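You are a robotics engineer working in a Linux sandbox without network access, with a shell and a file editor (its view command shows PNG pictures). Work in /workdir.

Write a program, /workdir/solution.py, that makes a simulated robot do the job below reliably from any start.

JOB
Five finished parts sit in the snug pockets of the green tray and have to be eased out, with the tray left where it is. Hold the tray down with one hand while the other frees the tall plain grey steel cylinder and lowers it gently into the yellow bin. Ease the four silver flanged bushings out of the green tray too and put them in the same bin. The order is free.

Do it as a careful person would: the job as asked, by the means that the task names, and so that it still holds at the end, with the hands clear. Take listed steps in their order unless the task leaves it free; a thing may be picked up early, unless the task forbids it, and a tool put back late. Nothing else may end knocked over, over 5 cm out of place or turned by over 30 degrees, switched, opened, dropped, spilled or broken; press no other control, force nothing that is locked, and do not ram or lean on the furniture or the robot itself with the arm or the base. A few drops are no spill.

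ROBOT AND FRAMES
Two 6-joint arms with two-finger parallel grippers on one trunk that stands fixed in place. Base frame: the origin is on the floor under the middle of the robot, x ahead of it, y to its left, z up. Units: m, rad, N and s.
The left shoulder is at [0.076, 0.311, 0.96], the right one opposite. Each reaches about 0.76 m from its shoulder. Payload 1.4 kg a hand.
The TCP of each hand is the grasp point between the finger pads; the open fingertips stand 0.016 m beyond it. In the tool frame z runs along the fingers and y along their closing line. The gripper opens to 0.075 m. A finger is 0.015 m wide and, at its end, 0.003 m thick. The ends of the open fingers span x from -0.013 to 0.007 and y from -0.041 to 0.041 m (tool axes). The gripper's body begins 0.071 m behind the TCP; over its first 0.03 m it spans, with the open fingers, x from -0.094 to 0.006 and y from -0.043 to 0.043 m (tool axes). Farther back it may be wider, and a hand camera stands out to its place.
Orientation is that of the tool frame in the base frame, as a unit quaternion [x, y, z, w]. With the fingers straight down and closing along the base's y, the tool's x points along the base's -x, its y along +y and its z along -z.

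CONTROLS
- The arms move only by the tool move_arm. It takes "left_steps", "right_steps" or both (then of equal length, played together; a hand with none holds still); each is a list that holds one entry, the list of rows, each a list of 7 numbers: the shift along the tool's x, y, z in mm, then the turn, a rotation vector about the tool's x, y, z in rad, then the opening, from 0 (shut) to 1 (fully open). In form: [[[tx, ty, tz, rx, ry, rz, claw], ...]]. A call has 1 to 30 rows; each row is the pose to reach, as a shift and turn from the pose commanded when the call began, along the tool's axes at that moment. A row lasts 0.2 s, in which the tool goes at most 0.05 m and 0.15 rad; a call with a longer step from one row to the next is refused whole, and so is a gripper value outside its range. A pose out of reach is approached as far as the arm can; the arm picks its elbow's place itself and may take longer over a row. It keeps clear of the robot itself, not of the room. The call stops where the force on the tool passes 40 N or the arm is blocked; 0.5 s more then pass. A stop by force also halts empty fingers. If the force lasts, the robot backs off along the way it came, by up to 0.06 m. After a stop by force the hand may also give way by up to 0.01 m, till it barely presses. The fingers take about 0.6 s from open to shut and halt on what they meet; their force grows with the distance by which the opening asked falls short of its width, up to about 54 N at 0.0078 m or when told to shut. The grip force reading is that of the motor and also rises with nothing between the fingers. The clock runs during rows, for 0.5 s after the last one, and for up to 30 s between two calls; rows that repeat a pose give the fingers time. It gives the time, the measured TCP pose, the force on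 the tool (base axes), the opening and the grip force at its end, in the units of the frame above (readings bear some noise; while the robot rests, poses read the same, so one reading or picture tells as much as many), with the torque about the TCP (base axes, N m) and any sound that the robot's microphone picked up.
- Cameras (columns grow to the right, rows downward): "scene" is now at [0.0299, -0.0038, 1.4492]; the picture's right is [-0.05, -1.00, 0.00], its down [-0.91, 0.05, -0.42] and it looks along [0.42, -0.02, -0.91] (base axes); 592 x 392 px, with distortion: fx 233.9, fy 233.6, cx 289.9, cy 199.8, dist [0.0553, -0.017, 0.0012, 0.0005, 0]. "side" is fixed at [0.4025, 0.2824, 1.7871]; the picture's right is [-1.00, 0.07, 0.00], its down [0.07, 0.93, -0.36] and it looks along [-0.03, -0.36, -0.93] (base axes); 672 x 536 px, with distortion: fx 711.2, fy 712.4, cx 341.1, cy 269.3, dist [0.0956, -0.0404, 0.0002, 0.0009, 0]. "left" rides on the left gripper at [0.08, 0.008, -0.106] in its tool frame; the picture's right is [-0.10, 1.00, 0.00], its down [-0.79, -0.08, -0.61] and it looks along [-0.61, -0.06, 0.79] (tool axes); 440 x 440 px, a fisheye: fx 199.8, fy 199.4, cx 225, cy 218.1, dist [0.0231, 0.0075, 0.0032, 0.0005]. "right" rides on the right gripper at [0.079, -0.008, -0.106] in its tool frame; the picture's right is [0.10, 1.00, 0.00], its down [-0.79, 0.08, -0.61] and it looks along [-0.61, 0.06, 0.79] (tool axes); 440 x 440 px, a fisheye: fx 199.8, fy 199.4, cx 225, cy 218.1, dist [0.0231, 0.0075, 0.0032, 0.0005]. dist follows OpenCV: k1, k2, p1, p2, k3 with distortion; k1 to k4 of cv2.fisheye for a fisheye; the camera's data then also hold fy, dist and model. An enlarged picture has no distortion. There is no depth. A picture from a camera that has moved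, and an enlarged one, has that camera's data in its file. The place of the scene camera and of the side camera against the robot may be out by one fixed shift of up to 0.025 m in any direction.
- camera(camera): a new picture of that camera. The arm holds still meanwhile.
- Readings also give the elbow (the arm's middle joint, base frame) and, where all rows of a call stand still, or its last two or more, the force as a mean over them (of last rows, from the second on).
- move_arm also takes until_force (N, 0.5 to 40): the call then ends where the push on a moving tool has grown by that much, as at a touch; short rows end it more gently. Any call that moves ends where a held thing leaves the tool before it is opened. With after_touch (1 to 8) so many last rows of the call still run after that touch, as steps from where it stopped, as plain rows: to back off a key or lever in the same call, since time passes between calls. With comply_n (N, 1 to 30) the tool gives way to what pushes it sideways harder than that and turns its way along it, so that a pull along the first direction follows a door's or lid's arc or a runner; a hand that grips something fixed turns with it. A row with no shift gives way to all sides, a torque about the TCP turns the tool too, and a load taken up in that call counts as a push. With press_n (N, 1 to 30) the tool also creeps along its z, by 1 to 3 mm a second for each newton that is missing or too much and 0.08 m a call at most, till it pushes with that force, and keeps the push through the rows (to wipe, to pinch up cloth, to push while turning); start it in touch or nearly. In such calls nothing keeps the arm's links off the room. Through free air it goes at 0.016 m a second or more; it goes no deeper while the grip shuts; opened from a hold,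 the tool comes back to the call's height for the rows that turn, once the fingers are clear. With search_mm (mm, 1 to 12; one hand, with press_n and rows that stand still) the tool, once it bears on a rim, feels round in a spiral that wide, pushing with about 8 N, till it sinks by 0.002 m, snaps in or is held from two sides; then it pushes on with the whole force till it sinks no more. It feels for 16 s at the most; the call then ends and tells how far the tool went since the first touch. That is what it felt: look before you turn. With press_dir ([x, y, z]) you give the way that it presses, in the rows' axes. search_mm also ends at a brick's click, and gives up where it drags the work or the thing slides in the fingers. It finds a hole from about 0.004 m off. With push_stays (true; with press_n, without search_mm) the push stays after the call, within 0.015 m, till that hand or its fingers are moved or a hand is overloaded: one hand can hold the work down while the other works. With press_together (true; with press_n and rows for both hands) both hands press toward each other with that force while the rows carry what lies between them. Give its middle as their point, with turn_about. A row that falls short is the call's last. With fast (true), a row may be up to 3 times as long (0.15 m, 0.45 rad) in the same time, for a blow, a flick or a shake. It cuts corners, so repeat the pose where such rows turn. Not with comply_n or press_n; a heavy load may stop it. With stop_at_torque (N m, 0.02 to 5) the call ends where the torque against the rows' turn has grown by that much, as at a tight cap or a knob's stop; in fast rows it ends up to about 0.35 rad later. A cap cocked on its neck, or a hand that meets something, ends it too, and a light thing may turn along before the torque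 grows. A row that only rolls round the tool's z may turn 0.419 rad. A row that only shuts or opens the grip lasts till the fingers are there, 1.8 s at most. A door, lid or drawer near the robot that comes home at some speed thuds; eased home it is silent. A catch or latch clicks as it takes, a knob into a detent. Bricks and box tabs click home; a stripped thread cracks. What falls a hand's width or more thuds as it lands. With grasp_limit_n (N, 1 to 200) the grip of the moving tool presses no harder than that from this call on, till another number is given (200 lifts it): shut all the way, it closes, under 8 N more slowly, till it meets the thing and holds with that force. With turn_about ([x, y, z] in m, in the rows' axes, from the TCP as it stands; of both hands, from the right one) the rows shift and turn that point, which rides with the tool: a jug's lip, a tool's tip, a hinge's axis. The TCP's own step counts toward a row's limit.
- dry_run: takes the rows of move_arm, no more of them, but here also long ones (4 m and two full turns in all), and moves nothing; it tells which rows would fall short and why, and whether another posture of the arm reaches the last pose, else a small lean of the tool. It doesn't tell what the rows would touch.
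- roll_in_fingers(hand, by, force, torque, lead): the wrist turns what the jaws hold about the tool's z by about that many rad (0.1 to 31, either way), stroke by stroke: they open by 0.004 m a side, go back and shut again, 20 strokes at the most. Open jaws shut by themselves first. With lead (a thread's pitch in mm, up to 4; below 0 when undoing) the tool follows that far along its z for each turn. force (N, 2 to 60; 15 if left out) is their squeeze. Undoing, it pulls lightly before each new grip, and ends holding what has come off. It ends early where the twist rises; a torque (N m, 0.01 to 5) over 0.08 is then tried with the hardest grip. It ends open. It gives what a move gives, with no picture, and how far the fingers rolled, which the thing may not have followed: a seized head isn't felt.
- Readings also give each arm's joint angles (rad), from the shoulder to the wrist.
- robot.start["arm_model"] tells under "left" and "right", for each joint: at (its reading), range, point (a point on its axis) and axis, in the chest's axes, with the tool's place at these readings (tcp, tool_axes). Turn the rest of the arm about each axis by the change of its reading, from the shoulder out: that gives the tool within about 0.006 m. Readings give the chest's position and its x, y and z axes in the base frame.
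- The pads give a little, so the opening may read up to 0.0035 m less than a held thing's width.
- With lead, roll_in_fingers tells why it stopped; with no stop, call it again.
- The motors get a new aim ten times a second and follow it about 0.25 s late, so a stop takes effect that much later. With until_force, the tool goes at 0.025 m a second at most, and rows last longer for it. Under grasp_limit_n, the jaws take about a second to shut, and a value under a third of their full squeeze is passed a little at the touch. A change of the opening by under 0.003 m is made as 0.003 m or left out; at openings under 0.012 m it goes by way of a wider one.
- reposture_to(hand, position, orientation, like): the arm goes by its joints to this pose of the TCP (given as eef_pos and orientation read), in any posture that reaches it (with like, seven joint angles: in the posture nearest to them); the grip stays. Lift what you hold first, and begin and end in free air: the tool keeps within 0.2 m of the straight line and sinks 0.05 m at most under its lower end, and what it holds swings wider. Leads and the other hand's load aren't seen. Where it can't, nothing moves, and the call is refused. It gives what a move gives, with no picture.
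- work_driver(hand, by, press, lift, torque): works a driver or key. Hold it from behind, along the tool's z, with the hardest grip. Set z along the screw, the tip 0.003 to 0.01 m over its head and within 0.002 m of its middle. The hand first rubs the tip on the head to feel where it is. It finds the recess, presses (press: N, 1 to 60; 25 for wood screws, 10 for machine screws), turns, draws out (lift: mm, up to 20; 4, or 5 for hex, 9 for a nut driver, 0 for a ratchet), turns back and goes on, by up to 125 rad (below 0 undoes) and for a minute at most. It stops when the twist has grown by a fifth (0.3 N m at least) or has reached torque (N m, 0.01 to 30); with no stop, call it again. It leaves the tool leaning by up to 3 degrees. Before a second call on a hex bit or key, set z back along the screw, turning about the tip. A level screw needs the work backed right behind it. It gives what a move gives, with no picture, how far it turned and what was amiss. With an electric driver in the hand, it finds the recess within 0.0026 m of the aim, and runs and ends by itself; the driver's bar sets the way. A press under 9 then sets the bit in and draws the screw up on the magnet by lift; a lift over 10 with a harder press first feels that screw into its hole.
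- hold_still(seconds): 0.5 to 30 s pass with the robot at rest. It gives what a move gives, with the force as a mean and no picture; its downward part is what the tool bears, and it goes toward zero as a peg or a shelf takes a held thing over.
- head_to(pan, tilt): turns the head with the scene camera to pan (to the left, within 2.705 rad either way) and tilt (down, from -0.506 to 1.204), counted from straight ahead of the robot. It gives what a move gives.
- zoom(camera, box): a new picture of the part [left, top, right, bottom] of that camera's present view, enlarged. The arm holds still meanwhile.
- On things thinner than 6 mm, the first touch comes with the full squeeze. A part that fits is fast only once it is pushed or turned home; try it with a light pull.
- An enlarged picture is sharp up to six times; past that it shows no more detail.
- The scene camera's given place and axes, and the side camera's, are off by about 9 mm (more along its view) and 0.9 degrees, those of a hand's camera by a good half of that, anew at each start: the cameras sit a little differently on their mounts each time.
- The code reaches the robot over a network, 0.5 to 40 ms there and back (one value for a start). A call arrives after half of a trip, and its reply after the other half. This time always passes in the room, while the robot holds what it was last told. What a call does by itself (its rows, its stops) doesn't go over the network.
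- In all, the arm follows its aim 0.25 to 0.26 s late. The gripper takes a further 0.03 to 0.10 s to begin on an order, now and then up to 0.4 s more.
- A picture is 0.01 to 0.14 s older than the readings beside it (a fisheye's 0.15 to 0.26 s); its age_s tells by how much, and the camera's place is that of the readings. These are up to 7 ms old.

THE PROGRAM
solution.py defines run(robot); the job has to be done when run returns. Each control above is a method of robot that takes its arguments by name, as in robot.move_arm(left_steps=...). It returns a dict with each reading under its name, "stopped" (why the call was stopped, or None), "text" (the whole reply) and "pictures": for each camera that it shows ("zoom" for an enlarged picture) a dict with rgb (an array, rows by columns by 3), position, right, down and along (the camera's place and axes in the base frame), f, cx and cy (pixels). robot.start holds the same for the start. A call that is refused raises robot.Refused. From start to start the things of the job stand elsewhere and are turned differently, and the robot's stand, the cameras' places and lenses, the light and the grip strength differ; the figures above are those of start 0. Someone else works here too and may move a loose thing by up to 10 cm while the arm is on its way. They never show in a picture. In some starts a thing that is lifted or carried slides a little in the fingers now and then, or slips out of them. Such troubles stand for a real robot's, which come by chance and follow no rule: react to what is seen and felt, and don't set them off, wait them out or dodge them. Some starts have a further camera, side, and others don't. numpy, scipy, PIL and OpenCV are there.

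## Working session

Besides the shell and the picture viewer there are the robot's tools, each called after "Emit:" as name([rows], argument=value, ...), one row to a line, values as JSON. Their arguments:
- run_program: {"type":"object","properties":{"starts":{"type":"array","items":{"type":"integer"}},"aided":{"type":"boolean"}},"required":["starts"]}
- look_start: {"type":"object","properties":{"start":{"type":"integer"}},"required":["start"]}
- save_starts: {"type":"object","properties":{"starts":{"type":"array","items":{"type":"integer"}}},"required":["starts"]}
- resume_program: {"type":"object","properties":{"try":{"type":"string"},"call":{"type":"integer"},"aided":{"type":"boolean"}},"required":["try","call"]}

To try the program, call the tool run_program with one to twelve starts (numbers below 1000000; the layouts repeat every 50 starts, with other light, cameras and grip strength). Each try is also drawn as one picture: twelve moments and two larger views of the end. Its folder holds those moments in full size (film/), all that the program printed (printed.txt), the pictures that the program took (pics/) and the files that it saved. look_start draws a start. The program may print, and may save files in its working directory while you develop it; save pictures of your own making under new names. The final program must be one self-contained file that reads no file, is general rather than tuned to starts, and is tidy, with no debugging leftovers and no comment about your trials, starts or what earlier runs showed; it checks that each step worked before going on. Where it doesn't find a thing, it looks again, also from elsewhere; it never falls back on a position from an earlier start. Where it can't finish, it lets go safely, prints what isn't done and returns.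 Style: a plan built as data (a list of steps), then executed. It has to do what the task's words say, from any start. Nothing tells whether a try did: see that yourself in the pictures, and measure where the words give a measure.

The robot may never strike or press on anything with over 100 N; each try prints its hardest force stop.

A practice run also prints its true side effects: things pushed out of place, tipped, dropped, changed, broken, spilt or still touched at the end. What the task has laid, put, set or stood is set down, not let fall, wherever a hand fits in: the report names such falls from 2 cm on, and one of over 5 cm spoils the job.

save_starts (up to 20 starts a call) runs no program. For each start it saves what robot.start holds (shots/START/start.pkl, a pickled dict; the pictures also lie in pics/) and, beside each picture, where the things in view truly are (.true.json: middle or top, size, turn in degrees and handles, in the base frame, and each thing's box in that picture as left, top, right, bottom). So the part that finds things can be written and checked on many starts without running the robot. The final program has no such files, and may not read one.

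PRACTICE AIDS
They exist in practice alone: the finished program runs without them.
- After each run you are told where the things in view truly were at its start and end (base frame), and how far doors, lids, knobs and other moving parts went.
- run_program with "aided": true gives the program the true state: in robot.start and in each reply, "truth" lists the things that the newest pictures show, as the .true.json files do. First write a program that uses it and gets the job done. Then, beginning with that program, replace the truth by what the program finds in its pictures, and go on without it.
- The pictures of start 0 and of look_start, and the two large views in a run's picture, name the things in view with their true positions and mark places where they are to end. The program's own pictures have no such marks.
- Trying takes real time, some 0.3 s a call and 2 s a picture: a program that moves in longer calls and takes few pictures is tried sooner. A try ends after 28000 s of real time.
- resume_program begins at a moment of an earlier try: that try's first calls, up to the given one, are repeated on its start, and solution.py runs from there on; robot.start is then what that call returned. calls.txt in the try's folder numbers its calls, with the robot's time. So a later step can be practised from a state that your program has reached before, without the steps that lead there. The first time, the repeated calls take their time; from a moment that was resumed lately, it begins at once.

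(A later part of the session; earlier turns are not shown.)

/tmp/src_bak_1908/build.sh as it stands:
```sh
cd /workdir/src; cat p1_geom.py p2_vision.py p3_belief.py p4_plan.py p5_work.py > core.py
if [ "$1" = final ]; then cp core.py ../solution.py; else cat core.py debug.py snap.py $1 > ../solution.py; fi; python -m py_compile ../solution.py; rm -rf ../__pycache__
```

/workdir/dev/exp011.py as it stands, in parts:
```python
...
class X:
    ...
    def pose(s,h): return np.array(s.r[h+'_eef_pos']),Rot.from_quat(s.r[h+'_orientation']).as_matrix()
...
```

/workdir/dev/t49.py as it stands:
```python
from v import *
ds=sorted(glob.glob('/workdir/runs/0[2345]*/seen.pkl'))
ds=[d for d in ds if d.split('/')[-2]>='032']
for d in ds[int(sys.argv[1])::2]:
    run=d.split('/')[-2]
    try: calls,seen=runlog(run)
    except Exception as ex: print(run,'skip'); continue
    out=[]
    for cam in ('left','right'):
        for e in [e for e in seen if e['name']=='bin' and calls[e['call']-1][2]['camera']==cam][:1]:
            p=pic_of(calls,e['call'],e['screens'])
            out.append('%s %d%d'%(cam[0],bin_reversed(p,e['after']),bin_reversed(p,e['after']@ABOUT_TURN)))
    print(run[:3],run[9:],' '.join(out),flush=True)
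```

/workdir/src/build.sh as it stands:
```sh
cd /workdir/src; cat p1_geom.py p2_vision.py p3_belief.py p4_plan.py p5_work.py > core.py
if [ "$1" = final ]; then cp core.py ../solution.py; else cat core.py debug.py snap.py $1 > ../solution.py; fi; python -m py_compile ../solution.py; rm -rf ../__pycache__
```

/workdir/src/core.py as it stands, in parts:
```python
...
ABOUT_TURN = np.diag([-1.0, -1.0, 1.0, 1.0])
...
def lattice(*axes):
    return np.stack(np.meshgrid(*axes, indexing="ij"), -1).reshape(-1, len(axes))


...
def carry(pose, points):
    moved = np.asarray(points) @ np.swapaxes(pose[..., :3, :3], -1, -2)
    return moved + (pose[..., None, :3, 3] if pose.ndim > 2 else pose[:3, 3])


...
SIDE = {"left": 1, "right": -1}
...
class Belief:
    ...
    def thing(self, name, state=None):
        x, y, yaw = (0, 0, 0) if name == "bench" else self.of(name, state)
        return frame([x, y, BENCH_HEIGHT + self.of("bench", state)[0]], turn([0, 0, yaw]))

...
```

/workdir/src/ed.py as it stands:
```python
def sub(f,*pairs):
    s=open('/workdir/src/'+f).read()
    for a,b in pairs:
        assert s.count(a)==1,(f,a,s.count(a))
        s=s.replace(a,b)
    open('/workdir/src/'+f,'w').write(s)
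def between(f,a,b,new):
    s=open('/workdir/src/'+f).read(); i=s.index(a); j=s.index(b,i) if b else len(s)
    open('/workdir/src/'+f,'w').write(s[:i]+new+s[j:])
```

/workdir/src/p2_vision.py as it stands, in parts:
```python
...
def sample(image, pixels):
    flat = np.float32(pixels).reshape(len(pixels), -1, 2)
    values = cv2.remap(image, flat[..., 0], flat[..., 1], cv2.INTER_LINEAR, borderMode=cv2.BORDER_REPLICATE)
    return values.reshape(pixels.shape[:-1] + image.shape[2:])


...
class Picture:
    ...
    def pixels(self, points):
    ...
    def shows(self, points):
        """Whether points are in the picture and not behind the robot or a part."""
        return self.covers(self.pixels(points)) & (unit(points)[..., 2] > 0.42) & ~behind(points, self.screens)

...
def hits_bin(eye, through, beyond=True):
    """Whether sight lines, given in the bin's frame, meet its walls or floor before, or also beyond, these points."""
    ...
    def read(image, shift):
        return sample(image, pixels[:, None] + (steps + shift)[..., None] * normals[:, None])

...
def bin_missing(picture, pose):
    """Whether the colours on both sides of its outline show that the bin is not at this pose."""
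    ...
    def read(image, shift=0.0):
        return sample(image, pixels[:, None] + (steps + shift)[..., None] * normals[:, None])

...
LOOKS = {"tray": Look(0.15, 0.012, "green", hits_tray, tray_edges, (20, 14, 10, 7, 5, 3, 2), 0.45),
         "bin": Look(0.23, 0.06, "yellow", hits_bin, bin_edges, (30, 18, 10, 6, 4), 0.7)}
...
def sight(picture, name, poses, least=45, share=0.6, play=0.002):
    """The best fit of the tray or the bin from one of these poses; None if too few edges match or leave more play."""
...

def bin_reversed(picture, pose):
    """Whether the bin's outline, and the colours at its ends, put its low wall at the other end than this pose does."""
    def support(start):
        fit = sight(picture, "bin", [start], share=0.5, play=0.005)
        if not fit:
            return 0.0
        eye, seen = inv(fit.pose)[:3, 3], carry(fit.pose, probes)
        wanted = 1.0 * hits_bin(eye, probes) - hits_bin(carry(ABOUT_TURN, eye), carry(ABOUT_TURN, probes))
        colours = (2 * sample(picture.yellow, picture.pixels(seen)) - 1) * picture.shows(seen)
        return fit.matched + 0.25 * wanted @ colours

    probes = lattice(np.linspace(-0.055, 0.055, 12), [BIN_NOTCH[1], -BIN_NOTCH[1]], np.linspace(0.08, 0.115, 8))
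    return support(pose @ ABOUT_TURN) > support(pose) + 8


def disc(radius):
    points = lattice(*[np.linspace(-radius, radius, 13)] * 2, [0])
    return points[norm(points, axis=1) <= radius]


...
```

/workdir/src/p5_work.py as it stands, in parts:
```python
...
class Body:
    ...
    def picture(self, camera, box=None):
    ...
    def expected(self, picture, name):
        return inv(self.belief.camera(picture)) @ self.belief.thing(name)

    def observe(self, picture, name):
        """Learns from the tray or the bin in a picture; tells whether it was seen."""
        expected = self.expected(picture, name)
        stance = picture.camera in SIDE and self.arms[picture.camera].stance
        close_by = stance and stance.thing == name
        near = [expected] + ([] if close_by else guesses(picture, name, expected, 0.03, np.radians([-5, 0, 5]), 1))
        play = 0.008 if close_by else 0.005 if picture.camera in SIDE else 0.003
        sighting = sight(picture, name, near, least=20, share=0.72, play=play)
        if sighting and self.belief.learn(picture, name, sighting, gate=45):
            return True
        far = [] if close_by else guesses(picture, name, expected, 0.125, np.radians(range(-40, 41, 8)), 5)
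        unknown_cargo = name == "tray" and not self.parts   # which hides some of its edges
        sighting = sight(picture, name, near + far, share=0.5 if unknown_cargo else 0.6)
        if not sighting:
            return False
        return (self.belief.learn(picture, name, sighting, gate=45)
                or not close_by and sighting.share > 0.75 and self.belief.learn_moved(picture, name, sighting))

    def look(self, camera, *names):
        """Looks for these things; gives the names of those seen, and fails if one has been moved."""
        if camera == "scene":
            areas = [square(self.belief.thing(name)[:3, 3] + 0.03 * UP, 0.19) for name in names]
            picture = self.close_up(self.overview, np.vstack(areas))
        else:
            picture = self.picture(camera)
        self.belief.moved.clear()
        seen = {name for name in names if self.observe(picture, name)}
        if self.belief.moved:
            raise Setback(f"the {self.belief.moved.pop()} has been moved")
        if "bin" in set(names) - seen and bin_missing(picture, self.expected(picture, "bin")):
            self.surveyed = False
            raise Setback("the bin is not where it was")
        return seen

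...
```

View /workdir/view/a.png

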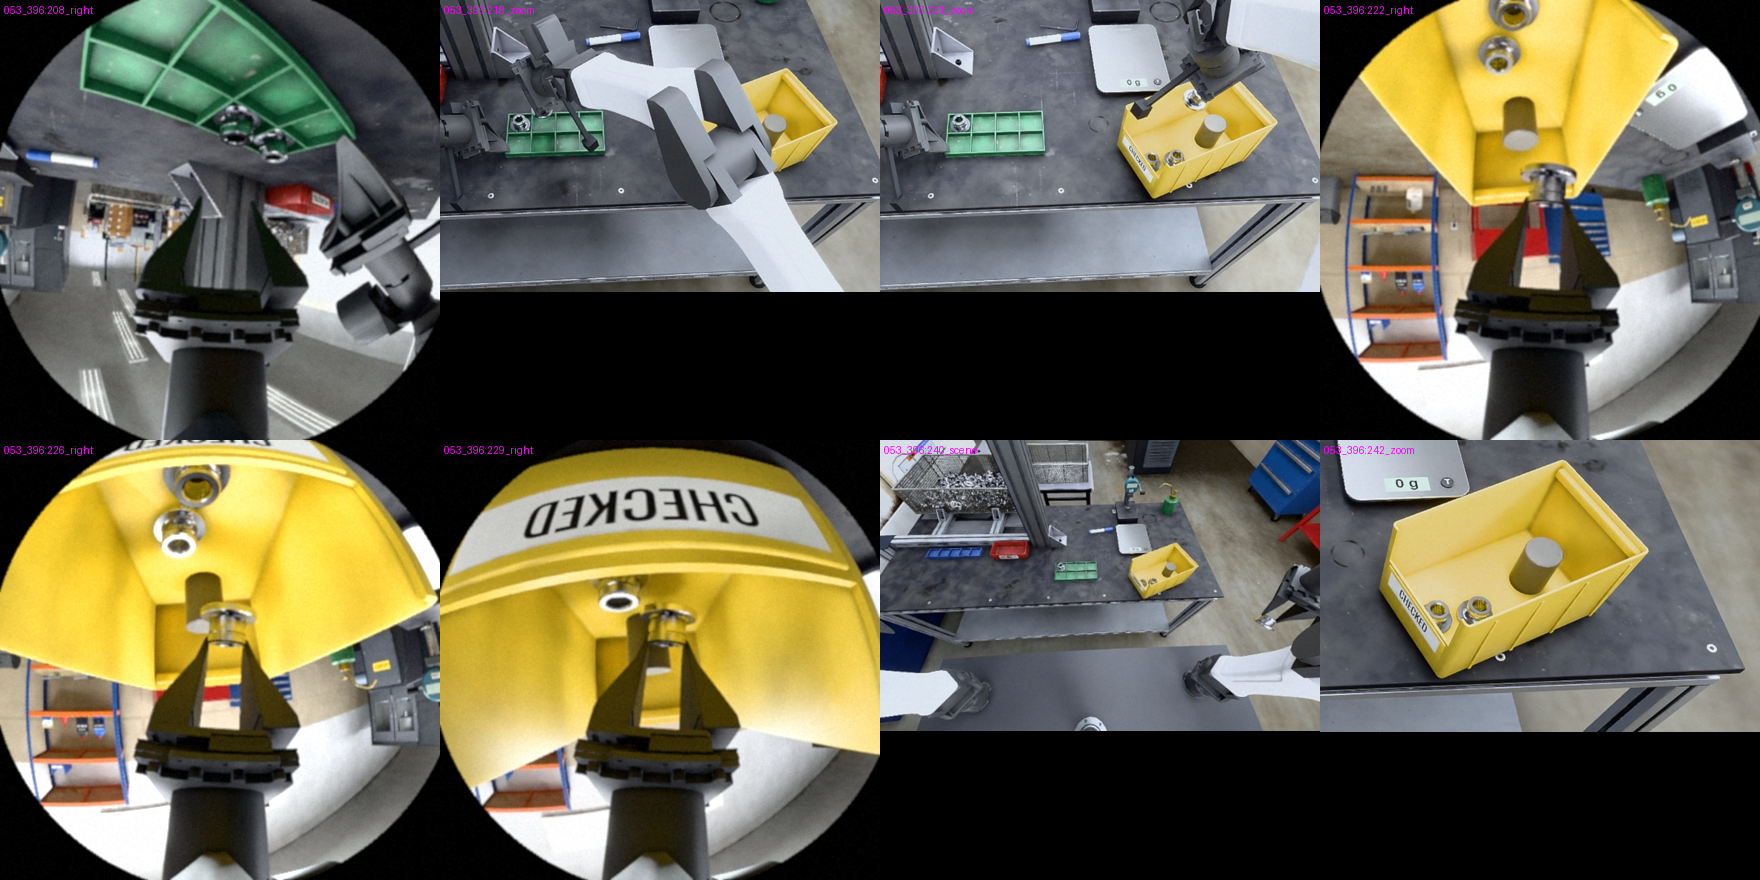

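```bash
cd /workdir/src; cat > e.py <<'EOF'
from ed import *
s=open('p2_vision.py').read()
a=s.index('def bin_reversed'); b=s.index('def disc(radius)')
s=s[:a]+'''def bin_reversed(picture, pose):
    """Whether the bin's silhouette fits the picture better with its ends swapped than as at this pose."""
    kept, swapped = (sight(picture, "bin", [start], share=0.5, play=0.005) for start in (pose, pose @ ABOUT_TURN))
    if not swapped or swapped.share < 0.75:
        return False
    probes = carry(pose, lattice(*[np.arange(-0.3, 0.3, 0.003)] * 2, [LOOKS["bin"].level]))
    before, after = (hits_bin(inv(fit)[:3, 3], carry(inv(fit), probes))
                     for fit in (kept.pose if kept else pose, swapped.pose))
    telling = (before != after) & picture.shows(probes)
    borne_out = (sample(picture.yellow, picture.pixels(probes.reshape(200, -1, 3))).ravel() > 0.5) == after
    return (telling & borne_out).sum() > 20 + 0.6 * telling.sum()


'''+s[b:]
open('p2_vision.py','w').write(s)
sub('p2_vision.py',('np.arange(-0.3, 0.3, 0.003)','np.arange(-0.3, 0.3, 0.004)'),
('picture.pixels(probes.reshape(200, -1, 3))).ravel()','picture.pixels(probes))'),('> 20 + 0.6','> 10 + 0.6'))
sub('p5_work.py',('''    def observe(self, picture, name):
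''','''    def down_at(self, camera, name):
        """Whether a camera rides on a hand that has come down to this thing."""
        stance = camera in SIDE and self.arms[camera].stance
        return stance and stance.thing == name

    def observe(self, picture, name):
'''),
('''        expected = self.expected(picture, name)
        stance = picture.camera in SIDE and self.arms[picture.camera].stance
        close_by = stance and stance.thing == name
''','''        expected, close_by = self.expected(picture, name), self.down_at(picture.camera, name)
'''),
('''        if "bin" in set(names) - seen and bin_missing(picture, self.expected(picture, "bin")):
''','''        overlooked = "bin" in set(names) - seen and not self.down_at(camera, "bin")
        if overlooked and bin_missing(picture, self.expected(picture, "bin")):
'''))
sub('p5_work.py',('overlooked = ','unseen = '),('if overlooked and','if unseen and'))
EOF
python e.py; rm e.py; bash build.sh; python /tmp/lint.py | grep -v " [xyzid]$"; awk 'length>120' p?_*.py
cd ../dev; export OMP_NUM_THREADS=1; (timeout 550 python t49.py 0 > /tmp/a0.txt 2>&1 &  timeout 550 python t49.py 1 > /tmp/a1.txt 2>&1; wait); cat /tmp/a0.txt /tmp/a1.txt | sort | grep -v "l 01 r 01"; cat /tmp/a0.txt /tmp/a1.txt | wc -l
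```

```text
once: ['run']
050 378 l 10 r 10
112
```

Emit:
run_program(starts=[378,395])

```text
start 378: the program ran to its end; ended at 476 s after 237 calls; force stops 0; side effects: none; picture: runs/055_start378/film.png
truly, at the start (base frame, m): pocket tray middle [0.436, 0.08, 0.723], turned -90.0 degrees; steel blank middle [0.411, 0.004, 0.749], turned -90.0 degrees; parts bin middle [0.403, -0.246, 0.777], turned -41.0 degrees; flanged bushing middle [0.411, 0.105, 0.732], turned -90.0 degrees; flanged bushing middle [0.461, 0.105, 0.732], turned -90.0 degrees; flanged bushing middle [0.461, 0.055, 0.732], turned -90.0 degrees; flanged bushing middle [0.461, 0.156, 0.732], turned -90.0 degrees; reject tray middle [0.573, 0.42, 0.735], turned -90.0 degrees
truly, at the end (base frame, m): pocket tray middle [0.436, 0.079, 0.723], turned -91.0 degrees; steel blank middle [0.398, -0.19, 0.749], turned -101.0 degrees; parts bin middle [0.403, -0.246, 0.777], turned -41.0 degrees; flanged bushing middle [0.395, -0.296, 0.732], turned -155.0 degrees; flanged bushing middle [0.379, -0.247, 0.732], turned -135.0 degrees; flanged bushing middle [0.335, -0.291, 0.732], turned -78.0 degrees; flanged bushing middle [0.43, -0.251, 0.732], turned -93.0 degrees
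truly, parts that move: bench scale tare button slides from 0 (shut) to 2 (open) mm: -0 at the start, -0 to -0 on the way, -0 at the end; gauge lifting lever turns from 0 (shut) to 60 (open) degrees: 0 at the start, 0 to 0 on the way, 0 at the end; gauge power button slides from 0 (shut) to 3 (open) mm: -0 at the start, -0 to -0 on the way, -0 at the end; gauge plunger slides from 0 (shut) to 21 (open) mm: -0 at the start, -0 to -0 on the way, -0 at the end
All five parts are in the bin.

start 395: the program ran to its end; ended at 539 s after 245 calls; force stops 0; side effects: none; picture: runs/055_start395/film.png
truly, at the start (base frame, m): pocket tray middle [0.47, 0.169, 0.723], turned -90.0 degrees; steel blank middle [0.445, 0.093, 0.749], turned -90.0 degrees; parts bin middle [0.386, -0.245, 0.777], turned -168.0 degrees; flanged bushing middle [0.445, 0.194, 0.732], turned -90.0 degrees; flanged bushing middle [0.495, 0.194, 0.732], turned -90.0 degrees; flanged bushing middle [0.495, 0.144, 0.732], turned -90.0 degrees; flanged bushing middle [0.495, 0.245, 0.732], turned -90.0 degrees; bench scale tare button middle [0.589, -0.315, 0.734], slid to -0.0 (shut 0.0, open 0.002); bench scale middle [0.675, -0.26, 0.724], turned -90.0 degrees; gauge lifting lever middle [0.835, -0.293, 0.9], turned to 0.0 degrees (shut 0.0, open 60.0)
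truly, at the end (base frame, m): pocket tray middle [0.468, 0.169, 0.723], turned -90.0 degrees; steel blank middle [0.374, -0.275, 0.749], turned -115.0 degrees; parts bin middle [0.386, -0.245, 0.777], turned -168.0 degrees; flanged bushing middle [0.416, -0.189, 0.732], turned -92.0 degrees; flanged bushing middle [0.405, -0.239, 0.732], turned -84.0 degrees; flanged bushing middle [0.368, -0.16, 0.732], turned -35.0 degrees; flanged bushing middle [0.364, -0.217, 0.732], turned -130.0 degrees
truly, parts that move: bench scale tare button slides from 0 (shut) to 2 (open) mm: -0 at the start, -0 to -0 on the way, -0 at the end; gauge lifting lever turns from 0 (shut) to 60 (open) degrees: 0 at the start, 0 to 0 on the way, 0 at the end; gauge power button slides from 0 (shut) to 3 (open) mm: -0 at the start, -0 to -0 on the way, -0 at the end; gauge plunger slides from 0 (shut) to 21 (open) mm: -0 at the start, -0 to -0 on the way, -0 at the end
All five parts are in the bin.
```

```bash
cd /workdir/runs; for r in 055_start378 055_start395; do sed -n 1,24p $r/dbg.txt | grep -E "bin|SETB" | cut -c1-140; grep -E "SETBACK|TOUCH" $r/dbg.txt | tr '\n' ';'; echo; done; grep -n "def bin_reversed" -A13 ../src/p2_vision.py
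```

```text
 12    learn scene bin True 115 0.74 news [-14.2  -6.5  14.4] left [-13.6   1.7   9.4] thing [-5.7 -5.4 -0.4]
 17    learn left bin True 110 0.81 news [-4.2  0.7 -1.5] left [-1.1  0.4  1.1] thing [-0.7  5.7 -0.9]
 17    learn left bin True 135 0.92 news [ 0.1 -0.6  0.3] left [-0.1 -0.6  0.3] thing [0.6 0.5 0. ]
 25    learn right bin True 112 0.97 news [ -2.2 -11.8  -4.2] left [-0.6 -1.1 -0.4] thing [9.3 4.3 1.2]
 27    learn scene bin True 118 0.77 news [15.8 -5.9 11.2] left [14.9 -4.6 10.5] thing [-0.  -0.3 -0.1]
 28    learn scene bin True 117 0.76 news [15.7 -5.2 10.9] left [15.2 -5.  10.4] thing [-0.  -0.1 -0. ]
 28 ROUTE steel cylinder tray | left tray [75.8 25.2  4. ] tilt 25 side 0 cost 2.3 | right tray [-75.8  25.2   4. ] tilt 0 side 0 cost 0.6 |
 31    learn scene bin True 115 0.75 news [12.2 -5.3  8.6] left [11.8 -5.2  8.3] thing [-0. -0. -0.]
 68   TOUCH 0.2;114   TOUCH 5.5;147   TOUCH -1.6;179   TOUCH 1.0;227   TOUCH 4.1;
 12    learn scene bin True 141 0.96 news [0.7 2.1 2.9] left [2.5 4.1 1.3] thing [-0.8 -1.5 -0.1]
 17    learn left bin True 115 0.97 news [-9.6 -5.5 -4.8] left [-0.8 -0.1  0.4] thing [-8.7  0.9 -0.9]
 25    learn right bin True 110 0.93 news [ 0.  -1.3  0.2] left [ 0.1 -0.6  0. ] thing [ 0.1 -0.3  0. ]
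 27    learn scene bin True 144 0.98 news [ 1.9  0.9 -0.7] left [ 1.8  0.9 -0.5] thing [0.  0.1 0. ]
 28    learn scene bin True 145 0.99 news [2.2 1.9 0. ] left [2.  1.9 0.1] thing [-0.  0.  0.]
 28 ROUTE steel cylinder tray | left tray [-75.8 -25.2   4. ] tilt 15 side -11 cost 2.4 | right tray [ 75.8 -25.2   4. ] tilt 20 side 0 cost
 31    learn scene bin True 144 0.98 news [1.5 1.  0. ] left [1.5 1.1 0.1] thing [0. 0. 0.]
 64   TOUCH -2.8; 96   TOUCH -2.6;145   TOUCH 5.7;192   TOUCH 0.5;239   TOUCH -2.0;
296:def bin_reversed(picture, pose):
297-    """Whether the bin's silhouette fits the picture better with its ends swapped than as at this pose."""
298-    kept, swapped = (sight(picture, "bin", [start], share=0.5, play=0.005) for start in (pose, pose @ ABOUT_TURN))
299-    if not swapped or swapped.share < 0.75:
300-        return False
301-    probes = carry(pose, lattice(*[np.arange(-0.3, 0.3, 0.004)] * 2, [LOOKS["bin"].level]))
302-    before, after = (hits_bin(inv(fit)[:3, 3], carry(inv(fit), probes))
303-                     for fit in (kept.pose if kept else pose, swapped.pose))
304-    telling = (before != after) & picture.shows(probes)
305-    borne_out = (sample(picture.yellow, picture.pixels(probes)) > 0.5) == after
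306-    return (telling & borne_out).sum() > 10 + 0.6 * telling.sum()
307-
308-
309-def disc(radius):
```

```bash
cd /workdir/src; bash build.sh final; cp ../solution.py ../dev/final_056.py; grep -c DEBUG ../solution.py
```

```text
0
```

Emit:
run_program(starts=[403,404,405,406,407,408,409,411,412,415,418,446])

```text
start 403: the program ran to its end; ended at 552 s after 270 calls; force stops 0; side effects: none; picture: runs/056_start403/film.png
truly, at the start (base frame, m): pocket tray middle [0.531, 0.03, 0.723], turned -90.0 degrees; steel blank middle [0.506, -0.046, 0.749], turned -90.0 degrees; parts bin middle [0.514, -0.375, 0.777], turned 92.0 degrees; flanged bushing middle [0.506, 0.055, 0.732], turned -90.0 degrees; flanged bushing middle [0.556, 0.055, 0.732], turned -90.0 degrees; flanged bushing middle [0.556, 0.005, 0.732], turned -90.0 degrees; flanged bushing middle [0.556, 0.106, 0.732], turned -90.0 degrees
truly, at the end (base frame, m): pocket tray middle [0.529, 0.03, 0.723], turned -89.0 degrees; steel blank middle [0.504, -0.335, 0.749], turned -113.0 degrees; parts bin middle [0.514, -0.375, 0.777], turned 92.0 degrees; flanged bushing middle [0.603, -0.374, 0.732], turned -177.0 degrees; flanged bushing middle [0.521, -0.392, 0.732], turned -49.0 degrees; flanged bushing middle [0.461, -0.378, 0.732], turned -110.0 degrees; flanged bushing middle [0.564, -0.335, 0.732], turned -151.0 degrees
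truly, parts that move: bench scale tare button slides from 0 (shut) to 2 (open) mm: -0 at the start, -0 to -0 on the way, -0 at the end; gauge lifting lever turns from 0 (shut) to 60 (open) degrees: 0 at the start, 0 to 0 on the way, 0 at the end; gauge power button slides from 0 (shut) to 3 (open) mm: -0 at the start, -0 to -0 on the way, -0 at the end; gauge plunger slides from 0 (shut) to 21 (open) mm: -0 at the start, -0 to -0 on the way, -0 at the end
put part 1 of 5 into the bin: the steel cylinder slipped out of the right hand
All five parts are in the bin.

start 404: the program ran to its end; ended at 517 s after 260 calls; force stops 0; side effects: none; picture: runs/056_start404/film.png
truly, at the start (base frame, m): pocket tray middle [0.57, 0.175, 0.723], turned -90.0 degrees; steel blank middle [0.545, 0.099, 0.749], turned -90.0 degrees; parts bin middle [0.525, -0.176, 0.777], turned -93.0 degrees; flanged bushing middle [0.545, 0.2, 0.732], turned -90.0 degrees; flanged bushing middle [0.595, 0.2, 0.732], turned -90.0 degrees; flanged bushing middle [0.595, 0.15, 0.732], turned -90.0 degrees; flanged bushing middle [0.595, 0.251, 0.732], turned -90.0 degrees; bench scale tare button middle [0.689, -0.315, 0.734], slid to -0.0 (shut 0.0, open 0.002); bench scale middle [0.775, -0.26, 0.724], turned -90.0 degrees
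truly, at the end (base frame, m): pocket tray middle [0.569, 0.176, 0.723], turned -90.0 degrees; steel blank middle [0.591, -0.177, 0.749], turned -162.0 degrees; parts bin middle [0.525, -0.176, 0.777], turned -93.0 degrees; flanged bushing middle [0.53, -0.157, 0.732], turned -149.0 degrees; flanged bushing middle [0.458, -0.211, 0.732], turned -73.0 degrees; flanged bushing middle [0.472, -0.131, 0.732], turned -118.0 degrees; flanged bushing middle [0.503, -0.216, 0.732], turned -71.0 degrees
truly, parts that move: bench scale tare button slides from 0 (shut) to 2 (open) mm: -0 at the start, -0 to -0 on the way, -0 at the end; gauge lifting lever turns from 0 (shut) to 60 (open) degrees: 0 at the start, 0 to 0 on the way, 0 at the end; gauge plunger slides from 0 (shut) to 21 (open) mm: -0 at the start, -0 to -0 on the way, -0 at the end; gauge power button slides from 0 (shut) to 3 (open) mm: -0 at the start, -0 to -0 on the way, -0 at the end
All five parts are in the bin.

start 405: the program ran to its end; ended at 505 s after 252 calls; force stops 0; side effects: none; picture: runs/056_start405/film.png
truly, at the start (base frame, m): pocket tray middle [0.477, 0.13, 0.723], turned -90.0 degrees; steel blank middle [0.452, 0.054, 0.749], turned -90.0 degrees; parts bin middle [0.464, -0.166, 0.777], turned -72.0 degrees; flanged bushing middle [0.452, 0.155, 0.732], turned -90.0 degrees; flanged bushing middle [0.502, 0.155, 0.732], turned -90.0 degrees; flanged bushing middle [0.502, 0.105, 0.732], turned -90.0 degrees; flanged bushing middle [0.502, 0.206, 0.732], turned -90.0 degrees
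truly, at the end (base frame, m): pocket tray middle [0.475, 0.13, 0.723], turned -90.0 degrees; steel blank middle [0.511, -0.15, 0.749], turned -84.0 degrees; parts bin middle [0.464, -0.166, 0.777], turned -72.0 degrees; flanged bushing middle [0.431, -0.22, 0.732], turned -61.0 degrees; flanged bushing middle [0.474, -0.183, 0.732], turned -159.0 degrees; flanged bushing middle [0.39, -0.191, 0.732], turned -125.0 degrees; flanged bushing middle [0.43, -0.157, 0.732], turned -110.0 degrees
truly, parts that move: bench scale tare button slides from 0 (shut) to 2 (open) mm: -0 at the start, -0 to -0 on the way, -0 at the end; gauge lifting lever turns from 0 (shut) to 60 (open) degrees: 0 at the start, 0 to 0 on the way, 0 at the end; gauge power button slides from 0 (shut) to 3 (open) mm: -0 at the start, -0 to -0 on the way, -0 at the end; gauge plunger slides from 0 (shut) to 21 (open) mm: -0 at the start, -0 to -0 on the way, -0 at the end
All five parts are in the bin.

start 406: the program ran to its end; ended at 505 s after 289 calls; force stops 0; side effects: none; picture: runs/056_start406/film.png
truly, at the start (base frame, m): pocket tray middle [0.57, 0.07, 0.723], turned -90.0 degrees; steel blank middle [0.545, -0.006, 0.749], turned -90.0 degrees; parts bin middle [0.497, -0.228, 0.777], turned 154.0 degrees; flanged bushing middle [0.545, 0.095, 0.732], turned -90.0 degrees; flanged bushing middle [0.595, 0.095, 0.732], turned -90.0 degrees; flanged bushing middle [0.595, 0.045, 0.732], turned -90.0 degrees; flanged bushing middle [0.595, 0.146, 0.732], turned -90.0 degrees
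truly, at the end (base frame, m): pocket tray middle [0.571, 0.069, 0.723], turned -90.0 degrees; steel blank middle [0.492, -0.241, 0.749], turned -127.0 degrees; parts bin middle [0.497, -0.228, 0.777], turned 154.0 degrees; flanged bushing middle [0.536, -0.152, 0.732], turned -80.0 degrees; flanged bushing middle [0.558, -0.196, 0.732], turned -93.0 degrees; flanged bushing middle [0.497, -0.183, 0.732], turned -42.0 degrees; flanged bushing middle [0.466, -0.291, 0.732], turned -50.0 degrees
truly, parts that move: bench scale tare button slides from 0 (shut) to 2 (open) mm: -0 at the start, -0 to -0 on the way, -0 at the end; gauge lifting lever turns from 0 (shut) to 60 (open) degrees: 0 at the start, 0 to 0 on the way, 0 at the end; gauge power button slides from 0 (shut) to 3 (open) mm: -0 at the start, -0 to -0 on the way, -0 at the end
All five parts are in the bin.

start 407: the program ran to its end; ended at 480 s after 230 calls; force stops 0; side effects: none; picture: runs/056_start407/film.png
truly, at the start (base frame, m): pocket tray middle [0.487, 0.08, 0.723], turned -90.0 degrees; steel blank middle [0.462, 0.004, 0.749], turned -90.0 degrees; parts bin middle [0.451, -0.293, 0.777], turned -114.0 degrees; flanged bushing middle [0.462, 0.105, 0.732], turned -90.0 degrees; flanged bushing middle [0.512, 0.105, 0.732], turned -90.0 degrees; flanged bushing middle [0.512, 0.055, 0.732], turned -90.0 degrees; flanged bushing middle [0.512, 0.156, 0.732], turned -90.0 degrees
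truly, at the end (base frame, m): pocket tray middle [0.487, 0.081, 0.723], turned -90.0 degrees; steel blank middle [0.475, -0.347, 0.749], turned 29.0 degrees; parts bin middle [0.451, -0.293, 0.777], turned -114.0 degrees; flanged bushing middle [0.443, -0.243, 0.732], turned 168.0 degrees; flanged bushing middle [0.403, -0.291, 0.732], turned 138.0 degrees; flanged bushing middle [0.388, -0.243, 0.732], turned -148.0 degrees; flanged bushing middle [0.457, -0.292, 0.732], turned -160.0 degrees
truly, parts that move: bench scale tare button slides from 0 (shut) to 2 (open) mm: -0 at the start, -0 to -0 on the way, -0 at the end; gauge lifting lever turns from 0 (shut) to 60 (open) degrees: 0 at the start, 0 to 0 on the way, 0 at the end; gauge power button slides from 0 (shut) to 3 (open) mm: -0 at the start, -0 to -0 on the way, -0 at the end; gauge plunger slides from 0 (shut) to 21 (open) mm: -0 at the start, -0 to -0 on the way, -0 at the end
All five parts are in the bin.

start 408: the program ran to its end; ended at 661 s after 327 calls; force stops 0; side effects: none; picture: runs/056_start408/film.png
truly, at the start (base frame, m): pocket tray middle [0.47, 0.1, 0.723], turned -90.0 degrees; steel blank middle [0.445, 0.024, 0.749], turned -90.0 degrees; parts bin middle [0.414, -0.249, 0.777], turned 104.0 degrees; flanged bushing middle [0.445, 0.125, 0.732], turned -90.0 degrees; flanged bushing middle [0.495, 0.125, 0.732], turned -90.0 degrees; flanged bushing middle [0.495, 0.075, 0.732], turned -90.0 degrees; flanged bushing middle [0.495, 0.176, 0.732], turned -90.0 degrees
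truly, at the end (base frame, m): pocket tray middle [0.47, 0.098, 0.723], turned -90.0 degrees; steel blank middle [0.391, -0.212, 0.749], turned -130.0 degrees; parts bin middle [0.414, -0.249, 0.777], turned 104.0 degrees; flanged bushing middle [0.463, -0.198, 0.732], turned -155.0 degrees; flanged bushing middle [0.501, -0.229, 0.732], turned -172.0 degrees; flanged bushing middle [0.392, -0.273, 0.732], turned -39.0 degrees; flanged bushing middle [0.458, -0.278, 0.732], turned -37.0 degrees
truly, parts that move: bench scale tare button slides from 0 (shut) to 2 (open) mm: -0 at the start, -0 to -0 on the way, -0 at the end; gauge lifting lever turns from 0 (shut) to 60 (open) degrees: 0 at the start, 0 to 0 on the way, 0 at the end; gauge power button slides from 0 (shut) to 3 (open) mm: -0 at the start, -0 to -0 on the way, -0 at the end; gauge plunger slides from 0 (shut) to 21 (open) mm: -0 at the start, -0 to -0 on the way, -0 at the end
put part 1 of 5 into the bin: the steel cylinder slipped out of the right hand
All five parts are in the bin.

start 409: the program ran to its end; ended at 547 s after 270 calls; force stops 0; side effects: none; picture: runs/056_start409/film.png
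truly, at the start (base frame, m): pocket tray middle [0.57, 0.026, 0.723], turned -90.0 degrees; steel blank middle [0.545, -0.05, 0.749], turned -90.0 degrees; parts bin middle [0.522, -0.364, 0.777], turned -100.0 degrees; flanged bushing middle [0.545, 0.051, 0.732], turned -90.0 degrees; flanged bushing middle [0.595, 0.051, 0.732], turned -90.0 degrees; flanged bushing middle [0.595, 0.001, 0.732], turned -90.0 degrees; flanged bushing middle [0.595, 0.102, 0.732], turned -90.0 degrees
truly, at the end (base frame, m): pocket tray middle [0.568, 0.026, 0.723], turned -90.0 degrees; steel blank middle [0.554, -0.344, 0.749], turned -178.0 degrees; parts bin middle [0.51, -0.336, 0.777], turned -100.0 degrees; flanged bushing middle [0.455, -0.365, 0.732], turned -159.0 degrees; flanged bushing middle [0.507, -0.355, 0.732], turned -143.0 degrees; flanged bushing middle [0.431, -0.323, 0.732], turned -150.0 degrees; flanged bushing middle [0.49, -0.312, 0.732], turned -135.0 degrees
truly, parts that move: bench scale tare button slides from 0 (shut) to 2 (open) mm: -0 at the start, -0 to -0 on the way, -0 at the end; gauge lifting lever turns from 0 (shut) to 60 (open) degrees: 0 at the start, 0 to 0 on the way, 0 at the end; gauge power button slides from 0 (shut) to 3 (open) mm: -0 at the start, -0 to -0 on the way, -0 at the end; gauge plunger slides from 0 (shut) to 21 (open) mm: -0 at the start, -0 to -0 on the way, -0 at the end
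put part 3 of 5 into the bin: the flanged bushing slipped out of the right hand
All five parts are in the bin.

start 411: the program ran to its end; ended at 586 s after 259 calls; force stops 0; side effects: none; picture: runs/056_start411/film.png
truly, at the start (base frame, m): pocket tray middle [0.47, 0.079, 0.723], turned -90.0 degrees; steel blank middle [0.445, 0.003, 0.749], turned -90.0 degrees; parts bin middle [0.396, -0.214, 0.777], turned 84.0 degrees; flanged bushing middle [0.445, 0.104, 0.732], turned -90.0 degrees; flanged bushing middle [0.495, 0.104, 0.732], turned -90.0 degrees; flanged bushing middle [0.495, 0.054, 0.732], turned -90.0 degrees; flanged bushing middle [0.495, 0.155, 0.732], turned -90.0 degrees
truly, at the end (base frame, m): pocket tray middle [0.469, 0.079, 0.723], turned -90.0 degrees; steel blank middle [0.379, -0.254, 0.749], turned 36.0 degrees; parts bin middle [0.396, -0.214, 0.777], turned 85.0 degrees; flanged bushing middle [0.448, -0.259, 0.732], turned 138.0 degrees; flanged bushing middle [0.447, -0.172, 0.732], turned 180.0 degrees; flanged bushing middle [0.371, -0.195, 0.732], turned 139.0 degrees; flanged bushing middle [0.485, -0.223, 0.732], turned -143.0 degrees
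truly, parts that move: bench scale tare button slides from 0 (shut) to 2 (open) mm: -0 at the start, -0 to -0 on the way, -0 at the end; gauge lifting lever turns from 0 (shut) to 60 (open) degrees: 0 at the start, 0 to 0 on the way, 0 at the end; gauge power button slides from 0 (shut) to 3 (open) mm: -0 at the start, -0 to -0 on the way, -0 at the end; gauge plunger slides from 0 (shut) to 21 (open) mm: -0 at the start, -0 to -0 on the way, -0 at the end
put part 4 of 5 into the bin: the flanged bushing slipped out of the right hand
All five parts are in the bin.

start 412: the program ran to its end; ended at 1142 s after 484 calls; force stops 0; side effects: none; picture: runs/056_start412/film.png
truly, at the start (base frame, m): pocket tray middle [0.302, 0.363, 0.723], turned -45.0 degrees; steel blank middle [0.338, 0.291, 0.749], turned -45.0 degrees; parts bin middle [0.506, 0.064, 0.777], turned -45.0 degrees; flanged bushing middle [0.266, 0.363, 0.732], turned -45.0 degrees; flanged bushing middle [0.302, 0.398, 0.732], turned -45.0 degrees; flanged bushing middle [0.338, 0.363, 0.732], turned -45.0 degrees; flanged bushing middle [0.266, 0.434, 0.732], turned -45.0 degrees; marker pen middle [0.599, 0.462, 0.724], turned -37.0 degrees; reject tray middle [0.158, 0.7, 0.735], turned -45.0 degrees
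truly, at the end (base frame, m): pocket tray middle [0.301, 0.361, 0.723], turned -46.0 degrees; steel blank middle [0.562, 0.118, 0.749], turned 153.0 degrees; parts bin middle [0.506, 0.064, 0.777], turned -45.0 degrees; flanged bushing middle [0.484, 0.041, 0.732], turned -120.0 degrees; flanged bushing middle [0.465, -0.007, 0.732], turned 4.0 degrees; flanged bushing middle [0.488, 0.097, 0.732], turned -87.0 degrees; flanged bushing middle [0.528, 0.058, 0.732], turned -73.0 degrees; reject tray middle [0.158, 0.7, 0.735], turned -45.0 degrees
truly, parts that move: bench scale tare button slides from 0 (shut) to 2 (open) mm: -0 at the start, -0 to -0 on the way, -0 at the end; gauge power button slides from 0 (shut) to 3 (open) mm: -0 at the start, -0 to -0 on the way, -0 at the end; gauge lifting lever turns from 0 (shut) to 60 (open) degrees: 0 at the start, 0 to 0 on the way, 0 at the end; gauge plunger slides from 0 (shut) to 21 (open) mm: -0 at the start, -0 to -0 on the way, -0 at the end
put part 1 of 5 into the bin: the steel cylinder slipped out of the left hand
put part 2 of 5 into the bin: the flanged bushing slipped out of the left hand
put part 3 of 5 into the bin: the flanged bushing slipped out of the left hand
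put part 3 of 5 into the bin: the flanged bushing slipped out of the left hand
All five parts are in the bin.

start 415: the program ran to its end; ended at 486 s after 241 calls; force stops 0; side effects: none; picture: runs/056_start415/film.png
truly, at the start (base frame, m): pocket tray middle [0.52, 0.052, 0.723], turned -90.0 degrees; steel blank middle [0.495, -0.024, 0.749], turned -90.0 degrees; parts bin middle [0.502, -0.359, 0.777], turned -171.0 degrees; flanged bushing middle [0.495, 0.077, 0.732], turned -90.0 degrees; flanged bushing middle [0.545, 0.077, 0.732], turned -90.0 degrees; flanged bushing middle [0.545, 0.027, 0.732], turned -90.0 degrees; flanged bushing middle [0.545, 0.128, 0.732], turned -90.0 degrees
truly, at the end (base frame, m): pocket tray middle [0.519, 0.052, 0.723], turned -90.0 degrees; steel blank middle [0.514, -0.433, 0.749], turned 87.0 degrees; parts bin middle [0.502, -0.359, 0.777], turned -171.0 degrees; flanged bushing middle [0.482, -0.329, 0.732], turned 113.0 degrees; flanged bushing middle [0.533, -0.29, 0.732], turned 138.0 degrees; flanged bushing middle [0.466, -0.377, 0.732], turned -126.0 degrees; flanged bushing middle [0.525, -0.356, 0.732], turned 151.0 degrees
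truly, parts that move: bench scale tare button slides from 0 (shut) to 2 (open) mm: -0 at the start, -0 to -0 on the way, -0 at the end; gauge lifting lever turns from 0 (shut) to 60 (open) degrees: 0 at the start, 0 to 0 on the way, 0 at the end; gauge power button slides from 0 (shut) to 3 (open) mm: -0 at the start, -0 to -0 on the way, -0 at the end; gauge plunger slides from 0 (shut) to 21 (open) mm: -0 at the start, -0 to -0 on the way, -0 at the end
All five parts are in the bin.

start 418: the program ran to its end; ended at 545 s after 271 calls; force stops 0; side effects: none; picture: runs/056_start418/film.png
truly, at the start (base frame, m): pocket tray middle [0.52, 0.163, 0.723], turned -90.0 degrees; steel blank middle [0.495, 0.087, 0.749], turned -90.0 degrees; parts bin middle [0.477, -0.215, 0.777], turned 170.0 degrees; flanged bushing middle [0.495, 0.188, 0.732], turned -90.0 degrees; flanged bushing middle [0.545, 0.188, 0.732], turned -90.0 degrees; flanged bushing middle [0.545, 0.138, 0.732], turned -90.0 degrees; flanged bushing middle [0.545, 0.239, 0.732], turned -90.0 degrees; bench scale tare button middle [0.639, -0.315, 0.734], slid to -0.0 (shut 0.0, open 0.002); bench scale middle [0.725, -0.26, 0.724], turned -90.0 degrees
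truly, at the end (base frame, m): pocket tray middle [0.519, 0.163, 0.723], turned -90.0 degrees; steel blank middle [0.476, -0.244, 0.749], turned -171.0 degrees; parts bin middle [0.477, -0.215, 0.777], turned 170.0 degrees; flanged bushing middle [0.522, -0.205, 0.732], turned -131.0 degrees; flanged bushing middle [0.527, -0.157, 0.732], turned -78.0 degrees; flanged bushing middle [0.473, -0.128, 0.732], turned -60.0 degrees; flanged bushing middle [0.483, -0.177, 0.732], turned -137.0 degrees
truly, parts that move: bench scale tare button slides from 0 (shut) to 2 (open) mm: -0 at the start, -0 to -0 on the way, -0 at the end; gauge lifting lever turns from 0 (shut) to 60 (open) degrees: 0 at the start, 0 to 0 on the way, 0 at the end; gauge power button slides from 0 (shut) to 3 (open) mm: -0 at the start, -0 to -0 on the way, -0 at the end; gauge plunger slides from 0 (shut) to 21 (open) mm: -0 at the start, -0 to -0 on the way, -0 at the end
All five parts are in the bin.

start 446: the program ran to its end; ended at 695 s after 340 calls; force stops 0; side effects: none; picture: runs/056_start446/film.png
truly, at the start (base frame, m): pocket tray middle [0.57, 0.053, 0.723], turned -90.0 degrees; steel blank middle [0.545, -0.023, 0.749], turned -90.0 degrees; parts bin middle [0.482, -0.289, 0.777], turned -158.0 degrees; flanged bushing middle [0.545, 0.078, 0.732], turned -90.0 degrees; flanged bushing middle [0.595, 0.078, 0.732], turned -90.0 degrees; flanged bushing middle [0.595, 0.028, 0.732], turned -90.0 degrees; flanged bushing middle [0.595, 0.129, 0.732], turned -90.0 degrees
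truly, at the end (base frame, m): pocket tray middle [0.568, 0.051, 0.723], turned -91.0 degrees; steel blank middle [0.472, -0.323, 0.749], turned -101.0 degrees; parts bin middle [0.482, -0.289, 0.777], turned -158.0 degrees; flanged bushing middle [0.454, -0.263, 0.732], turned 129.0 degrees; flanged bushing middle [0.504, -0.23, 0.732], turned -176.0 degrees; flanged bushing middle [0.45, -0.213, 0.732], turned 142.0 degrees; flanged bushing middle [0.5, -0.278, 0.732], turned 163.0 degrees
truly, parts that move: bench scale tare button slides from 0 (shut) to 2 (open) mm: -0 at the start, -0 to -0 on the way, -0 at the end; gauge lifting lever turns from 0 (shut) to 60 (open) degrees: 0 at the start, 0 to 0 on the way, 0 at the end; gauge power button slides from 0 (shut) to 3 (open) mm: -0 at the start, -0 to -0 on the way, -0 at the end; gauge plunger slides from 0 (shut) to 21 (open) mm: -0 at the start, -0 to -0 on the way, -0 at the end
put part 1 of 5 into the bin: the steel cylinder slipped out of the right hand
put part 2 of 5 into the bin: the flanged bushing slipped out of the right hand
All five parts are in the bin.
```

```bash
cd /workdir/dev; python - <<'EOF'
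import numpy as np
E={403:((.514,-.375,92),[(.504,-.335),(.603,-.374),(.521,-.392),(.461,-.378),(.564,-.335)]),
404:((.525,-.176,-93),[(.591,-.177),(.53,-.157),(.458,-.211),(.472,-.131),(.503,-.216)]),
405:((.464,-.166,-72),[(.511,-.15),(.431,-.22),(.474,-.183),(.39,-.191),(.43,-.157)]),
406:((.497,-.228,154),[(.492,-.241),(.536,-.152),(.558,-.196),(.497,-.183),(.466,-.291)]),
407:((.451,-.293,-114),[(.475,-.347),(.443,-.243),(.403,-.291),(.388,-.243),(.457,-.292)]),
408:((.414,-.249,104),[(.391,-.212),(.463,-.198),(.501,-.229),(.392,-.273),(.458,-.278)]),
409:((.51,-.336,-100),[(.554,-.344),(.455,-.365),(.507,-.355),(.431,-.323),(.49,-.312)]),
411:((.396,-.214,85),[(.379,-.254),(.448,-.259),(.447,-.172),(.371,-.195),(.485,-.223)]),
412:((.506,.064,-45),[(.562,.118),(.484,.041),(.465,-.007),(.488,.097),(.528,.058)]),
415:((.502,-.359,-171),[(.514,-.433),(.482,-.329),(.533,-.29),(.466,-.377),(.525,-.356)]),
418:((.477,-.215,170),[(.476,-.244),(.522,-.205),(.527,-.157),(.473,-.128),(.483,-.177)]),
446:((.482,-.289,-158),[(.472,-.323),(.454,-.263),(.504,-.23),(.45,-.213),(.5,-.278)])}
for s,((x,y,a),P) in E.items():
    a=np.radians(a); R=np.array([[np.cos(a),-np.sin(a)],[np.sin(a),np.cos(a)]]); L=(np.array(P)-[x,y])@R
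    print(s,'max |x|,|y| in bin (mm, walls at 71,113):',(np.abs(L).max(0)*1000).round())
EOF
for s in 403 408 409 411 412 446; do echo; echo $s; ls ../runs/056_start$s/pics | grep png | sed 's/.png//;s/_right/r/;s/_left/l/;s/_zoom/z/;s/_scene/s/' | tr '\n' ' '; done
```

```text
403 max |x|,|y| in bin (mm, walls at 71,113): [40. 89.]
404 max |x|,|y| in bin (mm, walls at 71,113): [42. 66.]
405 max |x|,|y| in bin (mm, walls at 71,113): [41. 78.]
406 max |x|,|y| in bin (mm, walls at 71,113): [41. 85.]
407 max |x|,|y| in bin (mm, walls at 71,113): [42. 78.]
408 max |x|,|y| in bin (mm, walls at 71,113): [41. 89.]
409 max |x|,|y| in bin (mm, walls at 71,113): [38. 80.]
411 max |x|,|y| in bin (mm, walls at 71,113): [46. 89.]
412 max |x|,|y| in bin (mm, walls at 71,113): [36. 79.]
415 max |x|,|y| in bin (mm, walls at 71,113): [41. 75.]
418 max |x|,|y| in bin (mm, walls at 71,113): [43. 85.]
446 max |x|,|y| in bin (mm, walls at 71,113): [42. 82.]

403
000l 000r 000s 000_side 002z 004z 007z 009z 011s 012z 013z 017z 018l 021l 028z 029r 032r 034z 035z 041z 042l 045l 054z 055r 059r 080z 081z 087l 088z 096r 097z 101z 107z 108l 111l 119z 120r 122r 125r 130z 131r 135z 136r 139r 141r 155z 160z 161r 164r 169z 173z 174r 177r 179r 191z 195z 196r 199r 203z 207z 208r 211r 214r 225z 232z 233l 236l 243z 244r 247r 252z 256z 257r 260r 262r 273z 276z 277r 280r 286z 289z 290r 293r 296r 
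408
000l 000r 000s 000_side 002z 004z 007z 009z 011s 012z 013z 016z 017l 019l 026z 027r 030r 032z 033z 037z 038l 042l 051z 052r 056r 074z 075z 079l 080z 087r 088z 092z 097z 098l 102l 110z 111r 114r 120z 124z 125r 128r 132r 144z 151z 152l 155l 163z 164r 165l 166r 170r 174z 175r 176l 180z 181r 184r 186r 198z 202z 203r 204l 205r 208r 213z 214r 216l 219z 220r 223r 226r 237z 241z 243z 244r 245l 246r 249r 254z 255r 256l 260z 261r 264r 266r 278z 287z 288r 291r 298z 299l 302l 308z 315z 318z 319l 322l 331z 338z 340z 341r 344r 349z 353z 354r 357r 359r 
409
000l 000r 000s 000_side 002z 004z 007z 009z 011s 012z 013z 017z 018l 021l 028z 029r 032r 034z 035z 042z 043l 046l 055z 056r 060r 068z 072z 073r 077r 079r 092z 100z 101l 104l 113z 114r 115l 116r 119r 126z 127r 128l 132z 133r 136r 138r 149z 153z 154r 157r 175z 176z 181l 182z 189r 190z 193z 198z 199l 203l 210z 211r 214r 219z 222z 223r 227r 230r 241z 244z 245r 248r 254z 257z 258r 261r 263r 274z 276z 277r 281r 286z 289z 290r 293r 297r 
411
000l 000r 000s 000_side 002z 004z 007z 009z 011s 012z 013z 017z 018l 021l 028z 029r 031r 034z 035z 040z 041l 044l 053z 056z 057r 060r 068z 072z 073r 077r 079r 092z 101z 102l 105l 114z 115r 118r 124z 128z 129r 132r 135r 146z 150z 152z 153r 156r 162z 167z 168r 171r 173r 186z 190z 192z 193r 196r 201z 205z 206r 219z 220z 225l 226z 231r 232z 237l 238z 243r 244z 246z 251z 252l 255l 264z 265r 268r 273z 277z 278r 281r 284r 
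412
000l 000r 000s 000_side 002z 004z 007z 009z 011s 012z 013z 016z 017l 019l 026z 027r 030r 034z 035z 042z 045z 046r 049r 059z 060l 064l 084z 085z 090l 091z 100r 101z 105z 112z 113r 117r 125z 126l 129l 135z 140z 141l 144l 146l 158z 163z 164l 167l 185z 186z 191l 192z 199r 200z 204z 209z 212z 213r 216r 222z 223l 226l 233z 243z 244l 247l 249l 260z 267z 268r 271r 276z 277l 280l 287z 299z 300z 304z 306l 307z 315r 316z 320z 326z 328z 329r 332r 340z 341l 344l 349z 361z 362z 366z 368l 369z 377r 378z 382z 387z 388l 391l 400z 401r 404r 409z 413z 414r 417r 419r 428z 436z 437r 440r 448z 449l 452l 457z 467z 468l 471l 473l 483z 490z 492z 493r 496r 501z 502l 505l 509z 519z 520l 523l 526l 
446
000l 000r 000s 000_side 002z 004z 007z 009z 011s 012z 013z 017z 018l 021l 028z 029r 031r 034z 035z 041z 042l 045l 054z 057z 058r 061r 082z 083z 089l 090z 098r 099z 102z 108z 109l 112l 120z 123z 124r 127r 132z 136z 137r 140r 143r 155z 158z 161z 162r 165r 170z 184z 185z 190l 191z 198r 199z 202z 207z 208l 211l 219z 221z 222r 225r 231z 236z 237r 240r 242r 252z 255z 257z 258r 261r 267z 271z 272r 276r 278r 287z 294z 295l 298l 304z 305r 309r 314z 317z 318r 321r 325r 334z 341z 342l 345l 351z 352r 355r 362z 365z 366r 369r 371r 
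```

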